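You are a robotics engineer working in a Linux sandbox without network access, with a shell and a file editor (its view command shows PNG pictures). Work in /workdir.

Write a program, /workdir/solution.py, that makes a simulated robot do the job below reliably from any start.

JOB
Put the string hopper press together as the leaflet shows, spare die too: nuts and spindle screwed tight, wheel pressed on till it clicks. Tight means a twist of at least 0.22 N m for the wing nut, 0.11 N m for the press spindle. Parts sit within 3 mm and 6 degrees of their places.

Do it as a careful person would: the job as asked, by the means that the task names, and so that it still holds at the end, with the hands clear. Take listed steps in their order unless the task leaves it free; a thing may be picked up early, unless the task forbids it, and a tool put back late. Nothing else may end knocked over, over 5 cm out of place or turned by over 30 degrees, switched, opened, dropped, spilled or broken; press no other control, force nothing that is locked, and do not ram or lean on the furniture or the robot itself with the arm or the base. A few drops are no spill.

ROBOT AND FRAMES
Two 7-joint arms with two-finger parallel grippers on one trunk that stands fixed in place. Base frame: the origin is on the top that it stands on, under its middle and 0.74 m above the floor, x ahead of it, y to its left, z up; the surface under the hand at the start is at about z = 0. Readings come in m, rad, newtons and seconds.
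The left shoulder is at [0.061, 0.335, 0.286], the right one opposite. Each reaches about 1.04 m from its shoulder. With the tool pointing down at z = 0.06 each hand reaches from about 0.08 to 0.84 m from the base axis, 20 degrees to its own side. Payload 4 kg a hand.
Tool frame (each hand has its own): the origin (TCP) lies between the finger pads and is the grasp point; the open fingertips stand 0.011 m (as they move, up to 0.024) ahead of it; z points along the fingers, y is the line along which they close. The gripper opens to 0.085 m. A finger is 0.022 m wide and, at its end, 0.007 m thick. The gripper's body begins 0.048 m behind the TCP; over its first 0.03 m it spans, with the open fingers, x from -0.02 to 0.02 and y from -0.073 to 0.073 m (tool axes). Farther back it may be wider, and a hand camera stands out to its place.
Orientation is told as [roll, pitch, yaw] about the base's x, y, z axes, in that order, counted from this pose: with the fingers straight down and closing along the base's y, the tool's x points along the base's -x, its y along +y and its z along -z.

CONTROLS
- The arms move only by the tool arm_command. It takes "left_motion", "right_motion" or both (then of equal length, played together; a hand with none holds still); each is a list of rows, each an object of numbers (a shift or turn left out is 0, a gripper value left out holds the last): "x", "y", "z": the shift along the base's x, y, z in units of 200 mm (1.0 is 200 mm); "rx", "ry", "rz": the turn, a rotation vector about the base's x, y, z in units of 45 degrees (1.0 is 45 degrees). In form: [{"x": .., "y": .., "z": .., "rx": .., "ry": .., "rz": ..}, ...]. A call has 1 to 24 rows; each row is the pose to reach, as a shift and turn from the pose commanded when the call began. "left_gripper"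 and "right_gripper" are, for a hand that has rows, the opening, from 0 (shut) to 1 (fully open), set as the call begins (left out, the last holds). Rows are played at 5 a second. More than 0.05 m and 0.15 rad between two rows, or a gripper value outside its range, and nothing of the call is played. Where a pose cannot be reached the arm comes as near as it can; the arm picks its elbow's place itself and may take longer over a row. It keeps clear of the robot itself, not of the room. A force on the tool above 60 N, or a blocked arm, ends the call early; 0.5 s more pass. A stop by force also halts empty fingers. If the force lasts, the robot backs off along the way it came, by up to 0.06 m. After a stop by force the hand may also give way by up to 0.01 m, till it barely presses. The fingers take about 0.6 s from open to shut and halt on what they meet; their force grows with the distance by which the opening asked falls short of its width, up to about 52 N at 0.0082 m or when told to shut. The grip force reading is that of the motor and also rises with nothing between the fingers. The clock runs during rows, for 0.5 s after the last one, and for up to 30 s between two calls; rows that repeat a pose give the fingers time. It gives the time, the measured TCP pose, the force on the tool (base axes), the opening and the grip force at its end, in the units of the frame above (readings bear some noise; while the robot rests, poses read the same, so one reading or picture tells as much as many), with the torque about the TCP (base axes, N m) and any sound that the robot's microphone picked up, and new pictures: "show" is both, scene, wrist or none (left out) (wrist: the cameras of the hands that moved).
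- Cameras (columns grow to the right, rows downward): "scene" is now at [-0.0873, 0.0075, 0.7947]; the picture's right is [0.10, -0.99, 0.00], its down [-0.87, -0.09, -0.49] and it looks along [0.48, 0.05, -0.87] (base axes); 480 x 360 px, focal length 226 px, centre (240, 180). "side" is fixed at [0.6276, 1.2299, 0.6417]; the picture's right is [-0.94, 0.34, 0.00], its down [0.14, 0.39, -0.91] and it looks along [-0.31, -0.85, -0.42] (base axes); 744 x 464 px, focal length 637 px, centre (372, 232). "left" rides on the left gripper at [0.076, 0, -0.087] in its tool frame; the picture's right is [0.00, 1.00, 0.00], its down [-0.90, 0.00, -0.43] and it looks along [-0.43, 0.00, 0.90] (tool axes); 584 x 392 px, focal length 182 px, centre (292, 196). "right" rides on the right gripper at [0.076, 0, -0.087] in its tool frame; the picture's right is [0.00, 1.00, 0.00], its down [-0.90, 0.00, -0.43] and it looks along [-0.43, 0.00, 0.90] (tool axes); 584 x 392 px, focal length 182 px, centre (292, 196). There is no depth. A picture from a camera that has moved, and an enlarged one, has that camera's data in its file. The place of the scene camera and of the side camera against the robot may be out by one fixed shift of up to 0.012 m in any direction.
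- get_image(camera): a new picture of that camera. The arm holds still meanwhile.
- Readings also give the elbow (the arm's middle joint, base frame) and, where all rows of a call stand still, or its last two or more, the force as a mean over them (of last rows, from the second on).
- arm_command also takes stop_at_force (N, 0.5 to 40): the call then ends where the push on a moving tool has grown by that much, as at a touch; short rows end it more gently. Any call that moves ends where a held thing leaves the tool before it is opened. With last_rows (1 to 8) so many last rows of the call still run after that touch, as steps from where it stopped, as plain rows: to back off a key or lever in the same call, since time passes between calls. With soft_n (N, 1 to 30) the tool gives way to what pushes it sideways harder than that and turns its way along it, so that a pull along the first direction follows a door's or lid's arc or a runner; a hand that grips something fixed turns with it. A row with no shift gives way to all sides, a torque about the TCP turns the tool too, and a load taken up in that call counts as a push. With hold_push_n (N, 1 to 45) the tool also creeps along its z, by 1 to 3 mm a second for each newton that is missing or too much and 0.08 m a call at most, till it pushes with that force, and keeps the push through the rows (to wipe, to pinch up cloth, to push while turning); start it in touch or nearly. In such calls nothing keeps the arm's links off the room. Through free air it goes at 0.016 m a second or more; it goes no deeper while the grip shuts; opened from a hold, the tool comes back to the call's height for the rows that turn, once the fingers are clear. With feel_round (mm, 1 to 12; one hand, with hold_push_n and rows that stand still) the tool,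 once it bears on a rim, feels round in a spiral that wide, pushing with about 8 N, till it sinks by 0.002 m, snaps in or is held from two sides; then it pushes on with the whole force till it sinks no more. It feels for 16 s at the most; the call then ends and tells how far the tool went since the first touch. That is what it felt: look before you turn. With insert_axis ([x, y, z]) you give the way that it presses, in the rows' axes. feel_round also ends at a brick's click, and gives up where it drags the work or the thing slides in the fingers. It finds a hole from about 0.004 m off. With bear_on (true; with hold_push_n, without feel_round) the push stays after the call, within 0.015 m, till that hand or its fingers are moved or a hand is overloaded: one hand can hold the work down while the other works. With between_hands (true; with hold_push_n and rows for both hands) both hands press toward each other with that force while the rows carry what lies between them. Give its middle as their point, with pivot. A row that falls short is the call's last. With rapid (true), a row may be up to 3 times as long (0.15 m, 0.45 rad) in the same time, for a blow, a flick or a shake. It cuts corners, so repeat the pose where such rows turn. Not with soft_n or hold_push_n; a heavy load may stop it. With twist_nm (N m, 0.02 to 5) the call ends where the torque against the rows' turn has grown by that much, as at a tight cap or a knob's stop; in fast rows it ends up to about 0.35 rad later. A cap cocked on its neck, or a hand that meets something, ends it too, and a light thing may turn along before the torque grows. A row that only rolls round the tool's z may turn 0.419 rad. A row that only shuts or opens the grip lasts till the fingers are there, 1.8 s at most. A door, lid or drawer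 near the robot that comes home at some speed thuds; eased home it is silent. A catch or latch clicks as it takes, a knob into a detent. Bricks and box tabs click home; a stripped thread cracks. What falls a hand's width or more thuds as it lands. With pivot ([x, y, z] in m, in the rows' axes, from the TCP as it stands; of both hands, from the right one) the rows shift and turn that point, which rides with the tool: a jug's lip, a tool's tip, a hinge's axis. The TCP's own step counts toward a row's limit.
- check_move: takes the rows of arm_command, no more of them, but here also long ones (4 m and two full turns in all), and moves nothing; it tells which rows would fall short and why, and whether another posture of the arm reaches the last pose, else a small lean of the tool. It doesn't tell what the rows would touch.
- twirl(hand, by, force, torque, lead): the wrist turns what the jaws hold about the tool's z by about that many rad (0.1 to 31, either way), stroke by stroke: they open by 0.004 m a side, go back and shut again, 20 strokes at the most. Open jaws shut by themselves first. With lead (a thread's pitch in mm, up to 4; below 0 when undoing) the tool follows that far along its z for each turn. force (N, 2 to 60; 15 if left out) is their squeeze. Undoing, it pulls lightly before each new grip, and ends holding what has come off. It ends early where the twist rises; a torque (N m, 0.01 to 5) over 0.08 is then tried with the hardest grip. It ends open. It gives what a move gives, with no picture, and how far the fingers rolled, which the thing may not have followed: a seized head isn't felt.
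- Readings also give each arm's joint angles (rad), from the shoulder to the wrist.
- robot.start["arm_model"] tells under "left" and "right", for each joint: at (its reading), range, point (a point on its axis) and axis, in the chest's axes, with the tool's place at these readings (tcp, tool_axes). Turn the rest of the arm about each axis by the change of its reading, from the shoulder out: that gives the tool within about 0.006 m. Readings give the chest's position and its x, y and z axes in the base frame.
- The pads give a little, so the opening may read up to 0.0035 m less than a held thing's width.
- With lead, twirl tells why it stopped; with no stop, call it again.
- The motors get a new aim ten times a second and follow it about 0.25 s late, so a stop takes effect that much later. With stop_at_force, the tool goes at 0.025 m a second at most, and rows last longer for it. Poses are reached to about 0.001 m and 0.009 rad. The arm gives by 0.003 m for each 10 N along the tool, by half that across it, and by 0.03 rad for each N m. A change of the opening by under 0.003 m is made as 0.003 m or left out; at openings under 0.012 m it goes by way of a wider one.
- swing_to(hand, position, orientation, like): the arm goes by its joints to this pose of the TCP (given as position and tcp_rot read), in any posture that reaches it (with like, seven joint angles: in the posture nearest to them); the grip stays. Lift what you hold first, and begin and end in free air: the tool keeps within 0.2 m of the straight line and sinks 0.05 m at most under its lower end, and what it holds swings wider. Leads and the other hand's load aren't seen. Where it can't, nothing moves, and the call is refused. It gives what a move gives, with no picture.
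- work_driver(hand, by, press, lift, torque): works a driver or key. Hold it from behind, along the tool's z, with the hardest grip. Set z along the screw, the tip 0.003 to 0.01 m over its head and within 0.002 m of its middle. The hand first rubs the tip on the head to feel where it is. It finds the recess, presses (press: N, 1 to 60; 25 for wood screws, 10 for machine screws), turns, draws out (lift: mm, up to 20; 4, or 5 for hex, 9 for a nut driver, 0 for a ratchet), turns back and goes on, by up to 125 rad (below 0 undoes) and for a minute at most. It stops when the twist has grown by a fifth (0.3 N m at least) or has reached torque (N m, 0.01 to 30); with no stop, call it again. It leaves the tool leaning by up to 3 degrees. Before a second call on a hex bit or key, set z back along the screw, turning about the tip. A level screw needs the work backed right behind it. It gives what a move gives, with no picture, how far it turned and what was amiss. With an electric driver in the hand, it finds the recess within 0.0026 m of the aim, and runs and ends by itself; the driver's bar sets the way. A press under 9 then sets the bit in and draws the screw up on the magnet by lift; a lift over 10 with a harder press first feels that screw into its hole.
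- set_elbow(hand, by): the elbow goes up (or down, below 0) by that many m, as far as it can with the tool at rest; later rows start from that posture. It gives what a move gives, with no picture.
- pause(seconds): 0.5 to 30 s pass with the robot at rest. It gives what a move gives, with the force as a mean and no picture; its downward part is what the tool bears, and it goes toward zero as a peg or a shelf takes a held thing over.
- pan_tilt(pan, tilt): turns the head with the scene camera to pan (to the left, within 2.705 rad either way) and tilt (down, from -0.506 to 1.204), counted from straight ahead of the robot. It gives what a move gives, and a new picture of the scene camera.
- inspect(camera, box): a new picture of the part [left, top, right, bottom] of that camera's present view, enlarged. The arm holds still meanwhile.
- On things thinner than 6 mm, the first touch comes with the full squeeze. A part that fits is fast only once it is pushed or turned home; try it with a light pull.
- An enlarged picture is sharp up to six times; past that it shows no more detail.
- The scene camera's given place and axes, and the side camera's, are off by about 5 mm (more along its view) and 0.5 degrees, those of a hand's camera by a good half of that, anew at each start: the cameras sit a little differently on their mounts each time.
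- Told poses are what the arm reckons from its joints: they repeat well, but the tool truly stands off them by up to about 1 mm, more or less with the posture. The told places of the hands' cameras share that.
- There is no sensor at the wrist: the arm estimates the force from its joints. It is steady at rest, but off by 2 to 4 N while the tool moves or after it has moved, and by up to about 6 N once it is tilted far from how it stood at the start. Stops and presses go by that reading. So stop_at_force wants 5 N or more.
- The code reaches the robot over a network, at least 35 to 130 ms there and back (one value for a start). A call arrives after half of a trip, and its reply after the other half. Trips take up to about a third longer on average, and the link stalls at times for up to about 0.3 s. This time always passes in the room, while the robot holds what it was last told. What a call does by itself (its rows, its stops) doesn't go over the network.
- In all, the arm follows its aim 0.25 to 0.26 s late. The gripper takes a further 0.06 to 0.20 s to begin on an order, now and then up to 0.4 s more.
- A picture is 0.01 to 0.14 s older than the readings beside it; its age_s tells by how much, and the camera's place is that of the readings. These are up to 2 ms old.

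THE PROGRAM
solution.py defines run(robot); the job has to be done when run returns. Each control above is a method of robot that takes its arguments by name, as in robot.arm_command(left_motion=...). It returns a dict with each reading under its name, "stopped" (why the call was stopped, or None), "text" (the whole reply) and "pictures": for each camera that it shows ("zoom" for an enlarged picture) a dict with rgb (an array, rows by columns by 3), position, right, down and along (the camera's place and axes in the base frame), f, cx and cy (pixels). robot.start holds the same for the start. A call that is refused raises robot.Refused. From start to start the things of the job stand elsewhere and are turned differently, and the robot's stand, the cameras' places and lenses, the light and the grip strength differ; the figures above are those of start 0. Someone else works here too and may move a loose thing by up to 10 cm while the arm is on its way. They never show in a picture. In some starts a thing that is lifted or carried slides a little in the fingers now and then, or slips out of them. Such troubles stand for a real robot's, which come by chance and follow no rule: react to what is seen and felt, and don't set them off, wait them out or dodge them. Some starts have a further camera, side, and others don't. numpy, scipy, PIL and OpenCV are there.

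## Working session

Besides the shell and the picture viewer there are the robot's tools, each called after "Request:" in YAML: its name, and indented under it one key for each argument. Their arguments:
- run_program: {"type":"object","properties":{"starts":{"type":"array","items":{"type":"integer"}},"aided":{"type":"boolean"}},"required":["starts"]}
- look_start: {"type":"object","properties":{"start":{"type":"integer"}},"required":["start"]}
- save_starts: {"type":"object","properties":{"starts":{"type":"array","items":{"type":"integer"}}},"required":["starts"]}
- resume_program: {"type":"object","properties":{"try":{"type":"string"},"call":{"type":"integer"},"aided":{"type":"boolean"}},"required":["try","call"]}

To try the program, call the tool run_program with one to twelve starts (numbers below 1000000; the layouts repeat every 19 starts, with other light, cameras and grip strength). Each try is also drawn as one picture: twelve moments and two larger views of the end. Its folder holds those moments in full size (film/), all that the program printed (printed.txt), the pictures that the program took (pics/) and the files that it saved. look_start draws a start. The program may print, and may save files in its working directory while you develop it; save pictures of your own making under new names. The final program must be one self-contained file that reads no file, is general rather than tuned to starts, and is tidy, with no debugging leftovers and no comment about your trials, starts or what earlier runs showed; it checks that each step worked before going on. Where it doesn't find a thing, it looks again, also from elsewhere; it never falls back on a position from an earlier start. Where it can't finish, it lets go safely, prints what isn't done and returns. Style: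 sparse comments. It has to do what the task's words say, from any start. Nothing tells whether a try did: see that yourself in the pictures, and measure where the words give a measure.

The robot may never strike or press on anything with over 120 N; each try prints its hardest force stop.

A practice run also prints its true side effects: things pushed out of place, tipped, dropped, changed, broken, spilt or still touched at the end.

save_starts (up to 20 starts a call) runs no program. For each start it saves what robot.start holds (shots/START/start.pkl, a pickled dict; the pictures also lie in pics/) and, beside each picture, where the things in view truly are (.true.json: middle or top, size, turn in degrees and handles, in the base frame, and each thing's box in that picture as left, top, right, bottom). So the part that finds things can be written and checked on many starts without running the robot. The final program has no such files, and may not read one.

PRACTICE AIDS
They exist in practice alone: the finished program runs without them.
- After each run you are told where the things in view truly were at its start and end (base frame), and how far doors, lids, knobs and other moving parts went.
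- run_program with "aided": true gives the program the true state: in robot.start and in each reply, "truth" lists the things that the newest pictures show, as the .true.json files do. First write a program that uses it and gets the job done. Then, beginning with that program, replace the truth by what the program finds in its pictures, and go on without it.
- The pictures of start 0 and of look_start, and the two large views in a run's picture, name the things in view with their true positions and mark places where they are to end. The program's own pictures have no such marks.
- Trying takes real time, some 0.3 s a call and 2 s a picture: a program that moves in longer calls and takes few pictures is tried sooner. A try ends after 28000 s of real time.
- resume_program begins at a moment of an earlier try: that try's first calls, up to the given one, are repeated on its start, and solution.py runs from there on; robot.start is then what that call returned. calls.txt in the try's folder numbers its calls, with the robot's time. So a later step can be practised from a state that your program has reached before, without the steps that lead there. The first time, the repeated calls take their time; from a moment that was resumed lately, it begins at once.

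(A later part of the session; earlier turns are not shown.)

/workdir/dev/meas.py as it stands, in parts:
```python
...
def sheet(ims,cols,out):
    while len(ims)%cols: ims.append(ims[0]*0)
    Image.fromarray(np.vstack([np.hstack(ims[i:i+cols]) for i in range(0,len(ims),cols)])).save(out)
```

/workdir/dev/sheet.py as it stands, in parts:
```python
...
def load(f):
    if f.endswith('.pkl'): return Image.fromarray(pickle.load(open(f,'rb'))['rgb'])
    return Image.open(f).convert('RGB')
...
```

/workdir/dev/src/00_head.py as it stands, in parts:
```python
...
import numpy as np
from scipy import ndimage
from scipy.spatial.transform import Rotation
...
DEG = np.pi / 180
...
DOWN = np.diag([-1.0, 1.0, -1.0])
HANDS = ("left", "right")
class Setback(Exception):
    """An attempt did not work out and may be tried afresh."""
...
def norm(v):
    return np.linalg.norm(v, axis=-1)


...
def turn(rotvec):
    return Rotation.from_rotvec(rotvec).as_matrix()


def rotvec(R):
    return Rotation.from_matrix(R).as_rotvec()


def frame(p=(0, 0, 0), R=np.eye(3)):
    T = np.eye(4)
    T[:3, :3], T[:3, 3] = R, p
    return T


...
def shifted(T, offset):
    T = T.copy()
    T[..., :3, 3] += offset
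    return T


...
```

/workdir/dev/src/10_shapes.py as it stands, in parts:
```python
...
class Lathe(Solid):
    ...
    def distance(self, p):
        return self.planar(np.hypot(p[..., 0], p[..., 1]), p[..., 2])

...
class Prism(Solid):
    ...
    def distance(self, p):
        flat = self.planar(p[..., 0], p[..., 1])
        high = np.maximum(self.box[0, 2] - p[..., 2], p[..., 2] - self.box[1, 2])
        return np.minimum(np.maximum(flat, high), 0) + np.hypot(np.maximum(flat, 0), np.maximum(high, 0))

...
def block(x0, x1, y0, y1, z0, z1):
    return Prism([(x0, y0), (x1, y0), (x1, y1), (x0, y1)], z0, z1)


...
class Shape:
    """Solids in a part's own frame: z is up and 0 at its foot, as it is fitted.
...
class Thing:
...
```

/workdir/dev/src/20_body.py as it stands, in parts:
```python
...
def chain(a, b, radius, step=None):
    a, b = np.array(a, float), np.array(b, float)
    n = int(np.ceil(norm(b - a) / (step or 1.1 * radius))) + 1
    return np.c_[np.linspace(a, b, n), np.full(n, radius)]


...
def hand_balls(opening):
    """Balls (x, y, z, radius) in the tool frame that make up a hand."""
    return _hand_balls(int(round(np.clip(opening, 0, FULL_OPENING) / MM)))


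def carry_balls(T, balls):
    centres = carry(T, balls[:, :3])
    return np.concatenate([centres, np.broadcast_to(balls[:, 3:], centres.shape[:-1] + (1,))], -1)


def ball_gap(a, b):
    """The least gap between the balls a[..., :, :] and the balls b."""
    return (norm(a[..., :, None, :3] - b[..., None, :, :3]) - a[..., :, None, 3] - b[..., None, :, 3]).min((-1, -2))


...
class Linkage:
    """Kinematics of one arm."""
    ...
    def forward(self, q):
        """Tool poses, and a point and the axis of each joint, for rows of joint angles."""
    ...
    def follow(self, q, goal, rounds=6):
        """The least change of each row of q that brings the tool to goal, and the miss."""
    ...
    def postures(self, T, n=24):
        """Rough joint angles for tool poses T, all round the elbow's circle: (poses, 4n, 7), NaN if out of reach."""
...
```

View /workdir/pics/a.png

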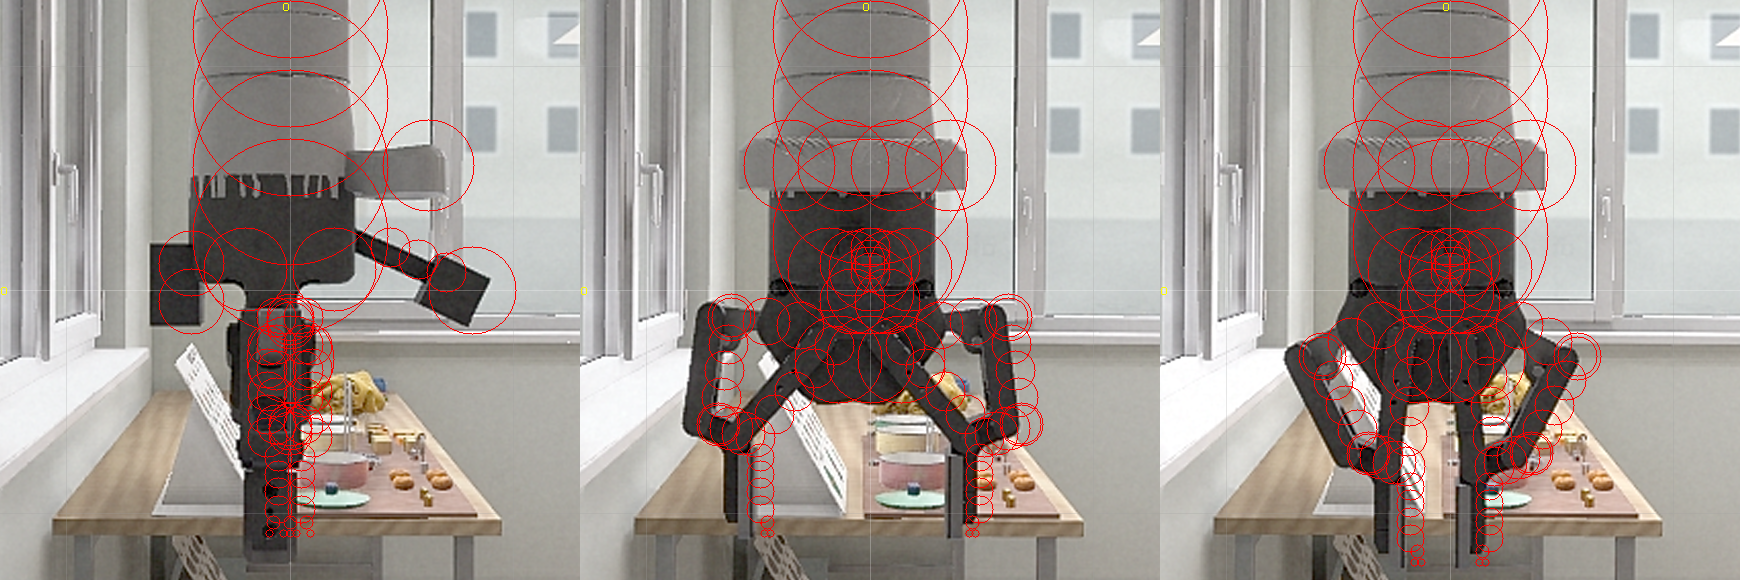

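```bash
cd /workdir/dev/src; sed -i 's/^from scipy import ndimage/from scipy import ndimage\nfrom scipy.sparse.csgraph import dijkstra/' 00_head.py; cat > 30_motion.py <<'E'

# ------------------------------------------------------------------ motion

COARSE_HAND = np.concatenate([chain((0, 0, -0.01), (0, 0, -0.01), 0.055), chain((0, -0.03, -0.07), (0, 0.03, -0.07), 0.05),
                              chain((0.05, 0, -0.13), (0.05, 0, -0.13), 0.06), chain((0, 0, -0.13), (0, 0, -0.31), 0.05)])


def gap_to(things, balls, reach=0.04):
    """The least gap between each set of balls and the things or the table."""
    gaps = balls[..., 2] - balls[..., 3]
    for thing in things:
        gaps = np.minimum(gaps, thing.distance(balls[..., :3], reach + balls[..., 3]) - balls[..., 3])
    return gaps.min(-1)


def rows_for(shift, rot, n):
    steps = np.linspace(0, 1, n + 1)[1:, None] * np.r_[shift / 0.2, rot / (45 * DEG)]
    return [dict(zip(("x", "y", "z", "rx", "ry", "rz"), map(float, s))) for s in steps]


class Arm:
    """One arm: its readings, its moves and the search for clear postures and routes."""

    def __init__(self, cell, name):
        self.cell, self.name = cell, name
        self.links = Linkage(cell.robot.start, name)
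        self.side = np.sign(self.links.shoulder[1])
        self.camera_error = np.eye(4)
        self.held = None
        self.rng = np.random.default_rng(0)

    @property
    def other(self):
        return next(a for a in self.cell.arms if a is not self)

    def reading(self, key):
        return self.cell.readings[f"{self.name}_{key}"]

    @property
    def tool(self):
        return frame(self.reading("position"), Rotation.from_euler("xyz", self.reading("tcp_rot")).as_matrix() @ DOWN)

    @property
    def joints(self):
        return np.array(self.reading("joint angles"))

    @property
    def opening(self):
        return self.reading("opening")

    @property
    def force(self):
        return np.array(self.reading("force"))

    def body(self, q):
        T, limbs = self.links.balls(q)
        return T, np.concatenate([limbs, carry_balls(T, COARSE_HAND)], 1)

    def arm_gap(self, q, things, shy=True):
        """Clearance of the limbs from the things and of the whole arm from the robot."""
        _, balls = self.body(q)
        fixed = [TRUNK, self.other.links.column] + ([self.other.body(self.other.joints[None])[1][0]] if shy else [])
        return np.min([gap_to(things, balls[:, :16]) - 0.01, ball_gap(balls, np.concatenate(fixed)) - 0.015,
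                       ball_gap(balls[:, 12:], self.links.column), ball_gap(balls[:, 16:20], balls[:, :8])], 0)

    def travel_gap(self, q):
        things, balls = self.cell.obstacles(), hand_balls(self.opening)
        if self.held:
            balls = np.r_[balls, carry_balls(self.held.grip, self.held.thing.shape.balls)]
        return np.minimum(gap_to(things, carry_balls(self.links.forward(q)[0], balls)), self.arm_gap(q, things))

    def rate(self, strokes, start=None, sweep=0.0):
        """The cost of the best rough posture for each stroke of tool poses, and all postures' costs and angles."""
        count, length = strokes.shape[:2]
        q = self.links.postures(strokes.reshape(-1, 4, 4)).reshape(count, length, -1, 7)
        slack = self.links.slack(q).min(1)
        fine = (slack > JOINT_MARGIN) & (np.abs(np.diff(q, axis=1)).max((1, 3), initial=0) < 0.9)
        fine &= np.abs(q[:, 0, :, 6]) < self.links.hi[6] - JOINT_MARGIN - sweep
        cost = (3 * np.maximum(0.35 - slack, 0) + 3 * np.maximum(0.4 - np.abs(q[..., 5]).min(1), 0)
                + 1.5 * np.maximum(np.abs(q[..., 1]).max(1) - 0.9, 0))
        if start is not None:
            change = np.abs(q[:, 0] - start)
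            cost += 0.4 * change.max(-1) + 0.05 * change.sum(-1)
        cost = np.where(fine, cost, np.inf)
        return cost.min(1), cost, q[:, 0]

    def posture(self, stroke, start=None, sweep=0.0):
        """Joint angles at the stroke's first pose from which all of it is clear, or None."""
        _, cost, q = self.rate(stroke[None], self.joints if start is None else start, sweep)
        order = np.argsort(cost[0])[:24]
        order = order[np.isfinite(cost[0, order])]
        if not len(order):
            return None
        things, fine, q = self.cell.obstacles(), np.ones(len(order), bool), q[0, order]
        for i, T in enumerate(stroke):
            q, miss = self.links.follow(q, T)
            fine &= (miss < 1e-3) & (self.links.slack(q) > 0.04) & (self.arm_gap(q, things, shy=False) > 0.012)
            first = q if i == 0 else first
        return first[fine.argmax()] if fine.any() else None

    def route(self, goal):
        """Postures that lead to goal by straight lines in joint space."""
        ends = np.array([self.joints, goal])
        margins = np.minimum(0.025, self.travel_gap(ends) - 0.004)

        def clear(a, b):
            q = np.linspace(a, b, int(np.abs(b - a).max() / 0.04) + 2)
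            need = (margins + 0.04 * np.abs(q[:, None] - ends).max(-1)).min(1)
            return (self.travel_gap(q) > np.minimum(need, 0.025)).all()

        if clear(*ends):
            return [goal]
        T = self.links.forward(ends)[0]
        raised = [self.links.follow(ends, shifted(T, lift * Z))[0] for lift in (0.06, 0.14, 0.24)]
        nodes = np.concatenate(raised)
        for spread in (0.25, 0.5, 0.9):
            share = self.rng.uniform(0, 1, (120, 1))
            more = raised[1][0] * (1 - share) + raised[1][1] * share + self.rng.normal(0, spread, (120, 7))
            nodes = np.r_[nodes, more]
            nodes = nodes[(self.links.slack(nodes) > 0.05) & (self.travel_gap(nodes) > 0.025)]
            stops = np.r_[ends, nodes]
            cost, checked = np.abs(stops[:, None] - stops).max(-1) + 0.3, set()
            for _ in range(80):
                total, before = dijkstra(cost, indices=1, return_predecessors=True)
                if not np.isfinite(total[0]):
                    break
                path = [0]
                while path[-1] != 1:
                    path.append(before[path[-1]])
                for a, b in zip(path, path[1:]):
                    if (a, b) not in checked and not clear(stops[a], stops[b]):
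                        cost[a, b] = cost[b, a] = 0
                        break
                    checked.add((a, b))
                else:
                    return list(stops[path[1:]])
        raise Setback(f"no clear way for the {self.name} arm")

    def swing(self, goal, pose=None):
        """Go to the posture goal through free air; pose is the exact tool pose there."""
        todo = self.route(goal)
        while todo:
            start, q = self.joints, todo[0]
            T = self.links.forward(np.linspace(start, q, 12))[0]
            path, step = T[:, :3, 3], np.abs(q - start).max()
            stray = norm(path - np.linspace(path[0], path[-1], 12)).max()
            end = T[-1] if len(todo) > 1 or pose is None else pose
            if step < 0.3 or (stray < 0.12 and path[:, 2].min() > min(path[0, 2], path[-1, 2]) - 0.03):
                try:
                    self.check(self.cell.call(
                        "swing_to", hand=self.name, position=end[:3, 3].tolist(), like=q.tolist(),
                        orientation=Rotation.from_matrix(end[:3, :3] @ DOWN).as_euler("xyz").tolist()))
                    todo.pop(0)
                    continue
                except self.cell.robot.Refused as refusal:
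                    if step < 0.3:
                        raise Setback(f"swing refused: {refusal}") from None
            todo.insert(0, (start + q) / 2)

    def check(self, reply):
        if reply["stopped"]:
            raise Setback(reply["stopped"])

    def command(self, rows, opening=None, **options):
        if opening is not None:
            options[f"{self.name}_gripper"] = float(np.clip(opening / FULL_OPENING, 0, 1))
        return self.cell.call("arm_command", **{f"{self.name}_motion": rows}, **options)

    def step(self, shift, rot=np.zeros(3), speed=0.12, **options):
        """A straight move by shift and rot; the last reply."""
        n = int(np.ceil(max(norm(shift) / (0.2 * speed), norm(rot) / 0.12, 1)))
        calls = -(-n // 24)
        for _ in range(calls):
            reply = self.command(rows_for(shift / calls, rot / calls, -(-n // calls)), **options)
            if reply["stopped"]:
                break
        return reply

    def move(self, goal, **options):
        T = self.tool
        return self.step(goal[:3, 3] - T[:3, 3], rotvec(goal[:3, :3] @ T[:3, :3].T), **options)

E
cd /workdir; cat > dev/build.sh <<'E'
#!/bin/bash
# usage: build.sh [extra files...]
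cd /workdir; cat dev/src/*.py "$@" > solution.py; python3 -m py_compile solution.py
E
chmod +x dev/build.sh
cat > dev/collect1.py <<'E'

import pickle, time
class Cell:
    def __init__(self, robot):
        self.robot, self.readings = robot, robot.start
        self.arms = [Arm(self, h) for h in HANDS]
        self.things = [Thing(ROOM, frame((0.31, 0, 0.01))), Thing(Shape("x", [block(100, 600, -700, 700, 0, 190)]), np.eye(4))]
    def obstacles(self): return self.things
    def call(self, name, **a):
        r = getattr(self.robot, name)(**a)
        if "left_position" in r: self.readings = r
        return r

def look_pose(eye, yaw, lean):
    R = turn(yaw * Z) @ turn(lean * Y) @ DOWN
    return frame(np.array(eye) - R @ CAMERA_AT, R)

def run(robot):
    c = Cell(robot); out = {}
    truth = {t["name"]: t for t in robot.start["truth"]}
    def snap(arm, box):
        r = c.call("inspect", camera=arm.name, box=box)
        z = dict(r["pictures"]["zoom"]); z["hand"] = arm.name; z["tool"] = arm.tool; z["opening"] = arm.opening
        z["q"] = [a.joints for a in c.arms]
        return z
    def goto(arm, T, sweep=0):
        q = arm.posture(T[None], sweep=sweep); t0 = c.readings["time_s"]; q0 = arm.joints
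        arm.swing(q, T); print(arm.name, q0, "->", q.round(2), arm.joints, round(c.readings["time_s"] - t0, 1))
    L, R = c.arms
    out["survey"] = []; out["calib"] = []
    st = np.array(truth["press stand"]["centre"])
    def tiles(arm):
        for box in ([88, 50, 304, 195], [280, 50, 496, 195], [88, 160, 304, 305], [280, 160, 496, 305]):
            out["survey"].append(snap(arm, box))
    def calib(arm):
        T = frame([st[0], st[1], 0.25], turn(-arm.side * 1.2 * Z) @ DOWN)
        cands = np.array([frame(T[:3, 3], turn(a * Z) @ DOWN) for a in np.arange(24) * np.pi / 12])
        cost = arm.rate(cands[:, None], arm.joints)[1]; q = arm.rate(cands[:, None], arm.joints)[2]
        cost = cost + 10 * np.maximum(1.0 - np.abs(q[..., 6]), 0)
        i, j = np.unravel_index(np.nanargmin(cost), cost.shape)
        qq = arm.links.follow(q[i, j][None], cands[i])[0][0]
        arm.swing(qq, cands[i])
        way = -np.sign(arm.joints[6]) * arm.links.signs[6] * -1
        for k in range(3):
            if k:
                arm.command(rows_for(np.zeros(3), way * 2.0 * Z, 6))
            print(arm.joints)
            out["calib"].append(snap(arm, [146, 50, 438, 246]))
    goto(R, look_pose((0.3, -0.42, 0.46), 0, 15 * DEG)); tiles(R)
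    goto(L, look_pose((0.3, 0.12, 0.46), 0, 15 * DEG)); tiles(L)
    calib(L)
    goto(L, look_pose((0.3, 0.45, 0.46), 0, 15 * DEG)); tiles(L)
    calib(R)
    goto(R, look_pose((0.3, -0.12, 0.46), 0, 15 * DEG)); tiles(R)
    out["truth"] = robot.start["truth"]
    pickle.dump(out, open("data.pkl", "wb"))
E
dev/build.sh dev/collect1.py
```

```text
(no output)
```

Request:
run_program:
  starts: [0,3,7,14]
  aided: true

```text
start 0: the program ran to its end; ended at 36 s after 33 calls; force stops 0; side effects: none; picture: runs/006_start0/film.png
truly, at the start (base frame, m): press stand middle [0.31, 0.015, 0.101], turned -90.0 degrees; steel catch dish middle [0.464, 0.447, 0.02], turned -99.0 degrees; short spacer middle [0.098, 0.084, 0.01], turned 82.0 degrees; long spacer middle [0.18, 0.269, 0.05], turned 3.0 degrees; short spacer middle [0.235, 0.442, 0.03], turned -13.0 degrees; long spacer middle [0.088, -0.067, 0.01], turned -91.0 degrees; barrel bracket middle [0.425, -0.275, 0.028], turned -90.0 degrees; brass noodle die middle [0.169, 0.406, 0.019], turned 12.0 degrees; copper star die middle [0.307, 0.408, 0.019], turned -132.0 degrees; brass barrel middle [0.56, 0.32, 0.025], turned -92.0 degrees; wooden piston middle [0.331, 0.22, 0.036], turned 171.0 degrees; top bridge middle [0.335, -0.275, 0.03], turned -90.0 degrees; wing nut middle [0.215, -0.369, 0.019], turned -102.0 degrees; wing nut middle [0.233, -0.131, 0.019], turned -81.0 degrees; press spindle middle [0.167, 0.012, 0.025], turned 21.0 degrees; black hand wheel middle [0.122, -0.213, 0.015], turned 163.0 degrees
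truly, at the end (base frame, m): press stand middle [0.31, 0.015, 0.101], turned -90.0 degrees; steel catch dish middle [0.464, 0.447, 0.02], turned -99.0 degrees; short spacer middle [0.098, 0.084, 0.01], turned 82.0 degrees; long spacer middle [0.18, 0.269, 0.05], turned 3.0 degrees; short spacer middle [0.235, 0.442, 0.03], turned -13.0 degrees; long spacer middle [0.088, -0.067, 0.01], turned -91.0 degrees; barrel bracket middle [0.425, -0.275, 0.028], turned -90.0 degrees; brass noodle die middle [0.169, 0.406, 0.019], turned 12.0 degrees; copper star die middle [0.307, 0.408, 0.019], turned -132.0 degrees; brass barrel middle [0.56, 0.32, 0.025], turned -92.0 degrees; wooden piston middle [0.331, 0.22, 0.036], turned 171.0 degrees; top bridge middle [0.335, -0.275, 0.03], turned -90.0 degrees; wing nut middle [0.215, -0.369, 0.019], turned -102.0 degrees; wing nut middle [0.233, -0.131, 0.019], turned -81.0 degrees; press spindle middle [0.167, 0.012, 0.025], turned 21.0 degrees; black hand wheel middle [0.122, -0.213, 0.015], turned 163.0 degrees
right [ 2.096 -0.494  1.302  1.665  0.471  1.611  2.334] -> [ 1.88 -0.53  1.57  1.58  0.44  1.82  2.82] [ 1.885 -0.572  1.513  1.576  0.475  1.84   2.765] 2.1
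left [ 0.11   0.377 -0.517  1.595  0.195  1.22   2.477] -> [ 0.07  0.34 -0.64  1.39  0.03  1.68  2.44] [ 0.077  0.332 -0.627  1.398  0.028  1.67   2.443] 2.2
[ 0.213  0.449 -0.984  1.695  0.396  1.215  2.368]
[ 1.3    0.295  0.527  1.733 -0.164  1.157  0.934]
[ 1.822  0.824  1.728  1.751 -0.81   1.557 -0.351]
left [ 1.822  0.824  1.728  1.751 -0.81   1.557 -0.351] -> [ 0.64  0.39  1.39  1.55 -0.2   1.71 -2.38] [ 0.642  0.389  1.396  1.55  -0.206  1.716 -2.372] 6.7
[ 1.4    0.367  0.634  1.662 -0.227  1.189  2.693]
[ 1.81   0.84   1.672  1.674 -0.831  1.574  1.302]
[ 1.716  1.168  2.044  1.672 -1.082  1.953 -0.443]
right [ 1.716  1.168  2.044  1.672 -1.082  1.953 -0.443] -> [ 0.07  0.34 -0.64  1.39  0.03  1.68  2.44] [ 0.061  0.339 -0.654  1.395  0.038  1.674  2.433] 10.0

start 3: the program ran to its end; ended at 37 s after 33 calls; force stops 0; side effects: none; picture: runs/006_start3/film.png
truly, at the start (base frame, m): press stand middle [0.395, 0.031, 0.101], turned 103.0 degrees; steel catch dish middle [0.448, 0.471, 0.02], turned 103.0 degrees; short spacer middle [0.291, 0.198, 0.03], turned 167.0 degrees; long spacer middle [0.195, 0.156, 0.05], turned -121.0 degrees; short spacer middle [0.245, 0.145, 0.03], turned 73.0 degrees; long spacer middle [0.149, 0.088, 0.01], turned 91.0 degrees; barrel bracket middle [0.475, -0.225, 0.028], turned -90.0 degrees; brass noodle die middle [0.16, 0.381, 0.009], turned -40.0 degrees; copper star die middle [0.367, 0.358, 0.019], turned -147.0 degrees; brass barrel middle [0.492, 0.308, 0.041], turned 101.0 degrees; wooden piston middle [0.387, 0.235, 0.036], turned -78.0 degrees; top bridge middle [0.385, -0.225, 0.03], turned -90.0 degrees; wing nut middle [0.184, 0.003, 0.009], turned 49.0 degrees; wing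 nut middle [0.224, -0.298, 0.019], turned -1.0 degrees; press spindle middle [0.168, -0.225, 0.015], turned 90.0 degrees; black hand wheel middle [0.316, -0.282, 0.019], turned -132.0 degrees
truly, at the end (base frame, m): press stand middle [0.395, 0.031, 0.101], turned 103.0 degrees; steel catch dish middle [0.448, 0.471, 0.02], turned 103.0 degrees; short spacer middle [0.291, 0.198, 0.03], turned 167.0 degrees; long spacer middle [0.195, 0.156, 0.05], turned -121.0 degrees; short spacer middle [0.245, 0.145, 0.03], turned 73.0 degrees; long spacer middle [0.149, 0.088, 0.01], turned 91.0 degrees; barrel bracket middle [0.475, -0.225, 0.028], turned -90.0 degrees; brass noodle die middle [0.16, 0.381, 0.009], turned -40.0 degrees; copper star die middle [0.367, 0.358, 0.019], turned -147.0 degrees; brass barrel middle [0.492, 0.308, 0.041], turned 101.0 degrees; wooden piston middle [0.387, 0.235, 0.036], turned -78.0 degrees; top bridge middle [0.385, -0.225, 0.03], turned -90.0 degrees; wing nut middle [0.184, 0.003, 0.009], turned 49.0 degrees; wing nut middle [0.224, -0.298, 0.019], turned -1.0 degrees; press spindle middle [0.168, -0.225, 0.015], turned 90.0 degrees; black hand wheel middle [0.316, -0.282, 0.019], turned -132.0 degrees
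right [ 0.03   0.3   -0.588  1.381  0.166  1.51   2.534] -> [-1.15  0.55 -1.51  1.52  0.46  1.83  2.79] [-1.159  0.55  -1.518  1.522  0.461  1.827  2.791] 3.8
left [ 0.026  0.25  -0.48   1.559  0.117  1.367  2.627] -> [ 0.07  0.34 -0.65  1.39  0.03  1.67  2.44] [ 0.07   0.337 -0.646  1.396  0.033  1.672  2.435] 2.0
[ 0.19   0.517 -0.834  1.546  0.391  1.257  2.318]
[ 1.215  0.435  0.716  1.585 -0.293  1.232  0.951]
[ 1.545  0.831  1.597  1.599 -0.833  1.567 -0.536]
left [ 1.545  0.831  1.597  1.599 -0.833  1.567 -0.536] -> [ 0.64  0.39  1.39  1.55 -0.2   1.71 -2.38] [ 0.641  0.384  1.388  1.552 -0.201  1.712 -2.382] 6.1
[ 0.176  0.895 -1.424  1.388  0.881  1.571  2.677]
[ 0.873  0.478  0.089  1.414 -0.049  1.251  1.408]
[ 1.532  0.871  1.511  1.442 -0.871  1.613  0.087]
right [ 1.532  0.871  1.511  1.442 -0.871  1.613  0.087] -> [ 0.07  0.34 -0.65  1.39  0.03  1.67  2.44] [ 0.063  0.346 -0.654  1.391  0.038  1.679  2.429] 9.1

start 7: the program ran to its end; ended at 42 s after 34 calls; force stops 0; side effects: none; picture: runs/006_start7/film.png
truly, at the start (base frame, m): press stand middle [0.371, 0.045, 0.101], turned 19.0 degrees; steel catch dish middle [0.361, 0.504, 0.02], turned 77.0 degrees; short spacer middle [0.197, 0.116, 0.03], turned -72.0 degrees; long spacer middle [0.174, 0.397, 0.04], turned 5.0 degrees; short spacer middle [0.196, 0.057, 0.03], turned 16.0 degrees; long spacer middle [0.288, 0.214, 0.05], turned -166.0 degrees; barrel bracket middle [0.475, -0.225, 0.028], turned -90.0 degrees; brass noodle die middle [0.18, 0.234, 0.016], turned 107.0 degrees; copper star die middle [0.35, 0.381, 0.019], turned 8.0 degrees; brass barrel middle [0.488, 0.412, 0.041], turned -115.0 degrees; wooden piston middle [0.379, 0.256, 0.036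], turned 30.0 degrees; top bridge middle [0.385, -0.225, 0.03], turned -90.0 degrees; wing nut middle [0.182, -0.103, 0.009], turned 7.0 degrees; wing nut middle [0.267, -0.238, 0.019], turned -147.0 degrees; press spindle middle [0.306, -0.3, 0.025], turned 29.0 degrees; black hand wheel middle [0.151, -0.186, 0.009], turned 58.0 degrees
truly, at the end (base frame, m): press stand middle [0.371, 0.045, 0.101], turned 19.0 degrees; steel catch dish middle [0.361, 0.504, 0.02], turned 77.0 degrees; short spacer middle [0.197, 0.116, 0.03], turned -72.0 degrees; long spacer middle [0.174, 0.397, 0.04], turned 5.0 degrees; short spacer middle [0.196, 0.057, 0.03], turned 16.0 degrees; long spacer middle [0.288, 0.214, 0.05], turned -166.0 degrees; barrel bracket middle [0.475, -0.225, 0.028], turned -90.0 degrees; brass noodle die middle [0.18, 0.234, 0.016], turned 107.0 degrees; copper star die middle [0.35, 0.381, 0.019], turned 8.0 degrees; brass barrel middle [0.488, 0.412, 0.041], turned -115.0 degrees; wooden piston middle [0.379, 0.256, 0.036], turned 30.0 degrees; top bridge middle [0.385, -0.225, 0.03], turned -90.0 degrees; wing nut middle [0.182, -0.103, 0.009], turned 7.0 degrees; wing nut middle [0.267, -0.238, 0.019], turned -147.0 degrees; press spindle middle [0.306, -0.3, 0.025], turned 29.0 degrees; black hand wheel middle [0.151, -0.186, 0.009], turned 58.0 degrees
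right [ 0.099  0.335 -0.55   1.398  0.173  1.456  2.498] -> [-1.15  0.55 -1.51  1.52  0.46  1.83  2.79] [-1.154  0.553 -1.513  1.518  0.459  1.829  2.793] 4.0
left [-0.766  0.49  -1.51   1.752  0.499  1.382  2.302] -> [-0.2   0.5  -1.18  1.38  0.25  1.71  2.19] [-0.201  0.499 -1.183  1.388  0.248  1.705  2.183] 2.8
[ 0.026  0.569 -1.133  1.63   0.532  1.292  2.149]
[ 1.037  0.33   0.407  1.667 -0.145  1.173  0.806]
[ 1.618  0.791  1.627  1.688 -0.791  1.529 -0.525]
left [ 1.618  0.791  1.627  1.688 -0.791  1.529 -0.525] -> [ 0.64  0.39  1.39  1.55 -0.2   1.71 -2.38] [ 0.639  0.387  1.391  1.55  -0.202  1.716 -2.374] 6.3
[-1.838 -0.569 -2.344  1.417 -0.41   1.325  2.655]
[-1.611 -0.901 -1.611  1.403 -0.904  1.648  1.019]
[-1.627 -1.133 -1.262  1.41  -1.162  1.913 -0.819]
right [-1.627 -1.133 -1.262  1.41  -1.162  1.913 -0.819] -> [-0.2   0.5  -1.18  1.38  0.25  1.71  2.18] [-0.199  0.499 -1.173  1.384  0.243  1.707  2.192] 10.6

start 14: the program ran to its end; ended at 36 s after 33 calls; force stops 0; side effects: none; picture: runs/006_start14/film.png
truly, at the start (base frame, m): press stand middle [0.36, -0.035, 0.101], turned -90.0 degrees; steel catch dish middle [0.467, 0.385, 0.02], turned 67.0 degrees; short spacer middle [0.152, 0.035, 0.01], turned 85.0 degrees; long spacer middle [0.246, 0.297, 0.05], turned 160.0 degrees; short spacer middle [0.246, -0.207, 0.03], turned -4.0 degrees; long spacer middle [0.221, -0.095, 0.05], turned -32.0 degrees; barrel bracket middle [0.475, -0.325, 0.028], turned -90.0 degrees; brass noodle die middle [0.17, 0.314, 0.015], turned 164.0 degrees; copper star die middle [0.33, 0.409, 0.018], turned -63.0 degrees; brass barrel middle [0.465, 0.225, 0.041], turned -90.0 degrees; wooden piston middle [0.353, 0.183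, 0.036], turned 105.0 degrees; top bridge middle [0.385, -0.325, 0.03], turned -90.0 degrees; wing nut middle [0.196, -0.212, 0.019], turned 180.0 degrees; wing nut middle [0.282, -0.28, 0.019], turned 30.0 degrees; press spindle middle [0.186, -0.125, 0.015], turned 97.0 degrees; black hand wheel middle [0.258, -0.404, 0.019], turned -159.0 degrees
truly, at the end (base frame, m): press stand middle [0.36, -0.035, 0.101], turned -90.0 degrees; steel catch dish middle [0.467, 0.385, 0.02], turned 67.0 degrees; short spacer middle [0.152, 0.035, 0.01], turned 85.0 degrees; long spacer middle [0.246, 0.297, 0.05], turned 160.0 degrees; short spacer middle [0.246, -0.207, 0.03], turned -4.0 degrees; long spacer middle [0.221, -0.095, 0.05], turned -32.0 degrees; barrel bracket middle [0.475, -0.325, 0.028], turned -90.0 degrees; brass noodle die middle [0.17, 0.314, 0.015], turned 164.0 degrees; copper star die middle [0.33, 0.409, 0.018], turned -63.0 degrees; brass barrel middle [0.465, 0.225, 0.041], turned -90.0 degrees; wooden piston middle [0.353, 0.183, 0.036], turned 105.0 degrees; top bridge middle [0.385, -0.325, 0.03], turned -90.0 degrees; wing nut middle [0.196, -0.212, 0.019], turned 180.0 degrees; wing nut middle [0.282, -0.28, 0.019], turned 30.0 degrees; press spindle middle [0.186, -0.125, 0.015], turned 97.0 degrees; black hand wheel middle [0.258, -0.404, 0.019], turned -159.0 degrees
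right [ 2.005 -0.559  1.211  1.789  0.517  1.569  2.288] -> [ 1.88 -0.53  1.57  1.58  0.44  1.82  2.82] [ 1.883 -0.571  1.517  1.574  0.471  1.84   2.763] 2.2
left [ 0.14   0.403 -0.557  1.485  0.215  1.314  2.426] -> [ 0.07  0.34 -0.65  1.39  0.03  1.68  2.44] [ 0.065  0.335 -0.649  1.396  0.033  1.674  2.438] 2.1
[ 0.414  0.553 -0.766  1.461  0.387  1.288  2.45 ]
[ 1.382  0.504  0.791  1.51  -0.368  1.276  1.114]
[ 1.642  0.826  1.517  1.518 -0.827  1.564 -0.483]
left [ 1.642  0.826  1.517  1.518 -0.827  1.564 -0.483] -> [ 0.65  0.39  1.39  1.55 -0.2   1.71 -2.38] [ 0.646  0.384  1.393  1.553 -0.201  1.709 -2.381] 6.3
[ 1.175  0.344  0.545  1.674 -0.188  1.178  2.562]
[ 1.662  0.766  1.607  1.693 -0.77   1.504  1.162]
[ 1.576  1.121  2.002  1.689 -1.042  1.897 -0.56 ]
right [ 1.576  1.121  2.002  1.689 -1.042  1.897 -0.56 ] -> [ 0.07  0.34 -0.65  1.39  0.03  1.68  2.44] [ 0.066  0.342 -0.649  1.391  0.037  1.679  2.436] 10.3
```

```bash
cd /workdir; ls runs; d=$(ls -d runs/* | tail -1); cat $d/printed.txt
```

```text
002_start1
003_start0
004_start0
005_start0
006_start0
006_start14
006_start3
006_start7
right [ 0.099  0.335 -0.55   1.398  0.173  1.456  2.498] -> [-1.15  0.55 -1.51  1.52  0.46  1.83  2.79] [-1.154  0.553 -1.513  1.518  0.459  1.829  2.793] 4.0
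left [-0.766  0.49  -1.51   1.752  0.499  1.382  2.302] -> [-0.2   0.5  -1.18  1.38  0.25  1.71  2.19] [-0.201  0.499 -1.183  1.388  0.248  1.705  2.183] 2.8
[ 0.026  0.569 -1.133  1.63   0.532  1.292  2.149]
[ 1.037  0.33   0.407  1.667 -0.145  1.173  0.806]
[ 1.618  0.791  1.627  1.688 -0.791  1.529 -0.525]
left [ 1.618  0.791  1.627  1.688 -0.791  1.529 -0.525] -> [ 0.64  0.39  1.39  1.55 -0.2   1.71 -2.38] [ 0.639  0.387  1.391  1.55  -0.202  1.716 -2.374] 6.3
[-1.838 -0.569 -2.344  1.417 -0.41   1.325  2.655]
[-1.611 -0.901 -1.611  1.403 -0.904  1.648  1.019]
[-1.627 -1.133 -1.262  1.41  -1.162  1.913 -0.819]
right [-1.627 -1.133 -1.262  1.41  -1.162  1.913 -0.819] -> [-0.2   0.5  -1.18  1.38  0.25  1.71  2.18] [-0.199  0.499 -1.173  1.384  0.243  1.707  2.192] 10.6
```

```bash
cd /workdir; python3 - <<'E'
import sys; sys.path.insert(0,'dev')
from meas import *
d=pickle.load(open('runs/006_start14/data.pkl','rb'))
sheet([cv2.resize(z['rgb'],(438,294),interpolation=cv2.INTER_AREA) for z in d['survey']+d['calib'][:4]],4,'pics/a.png')
print(d['survey'][0]['f'],d['survey'][0]['rgb'].shape)
E
```

```text
493.5 (392, 584, 3)
```

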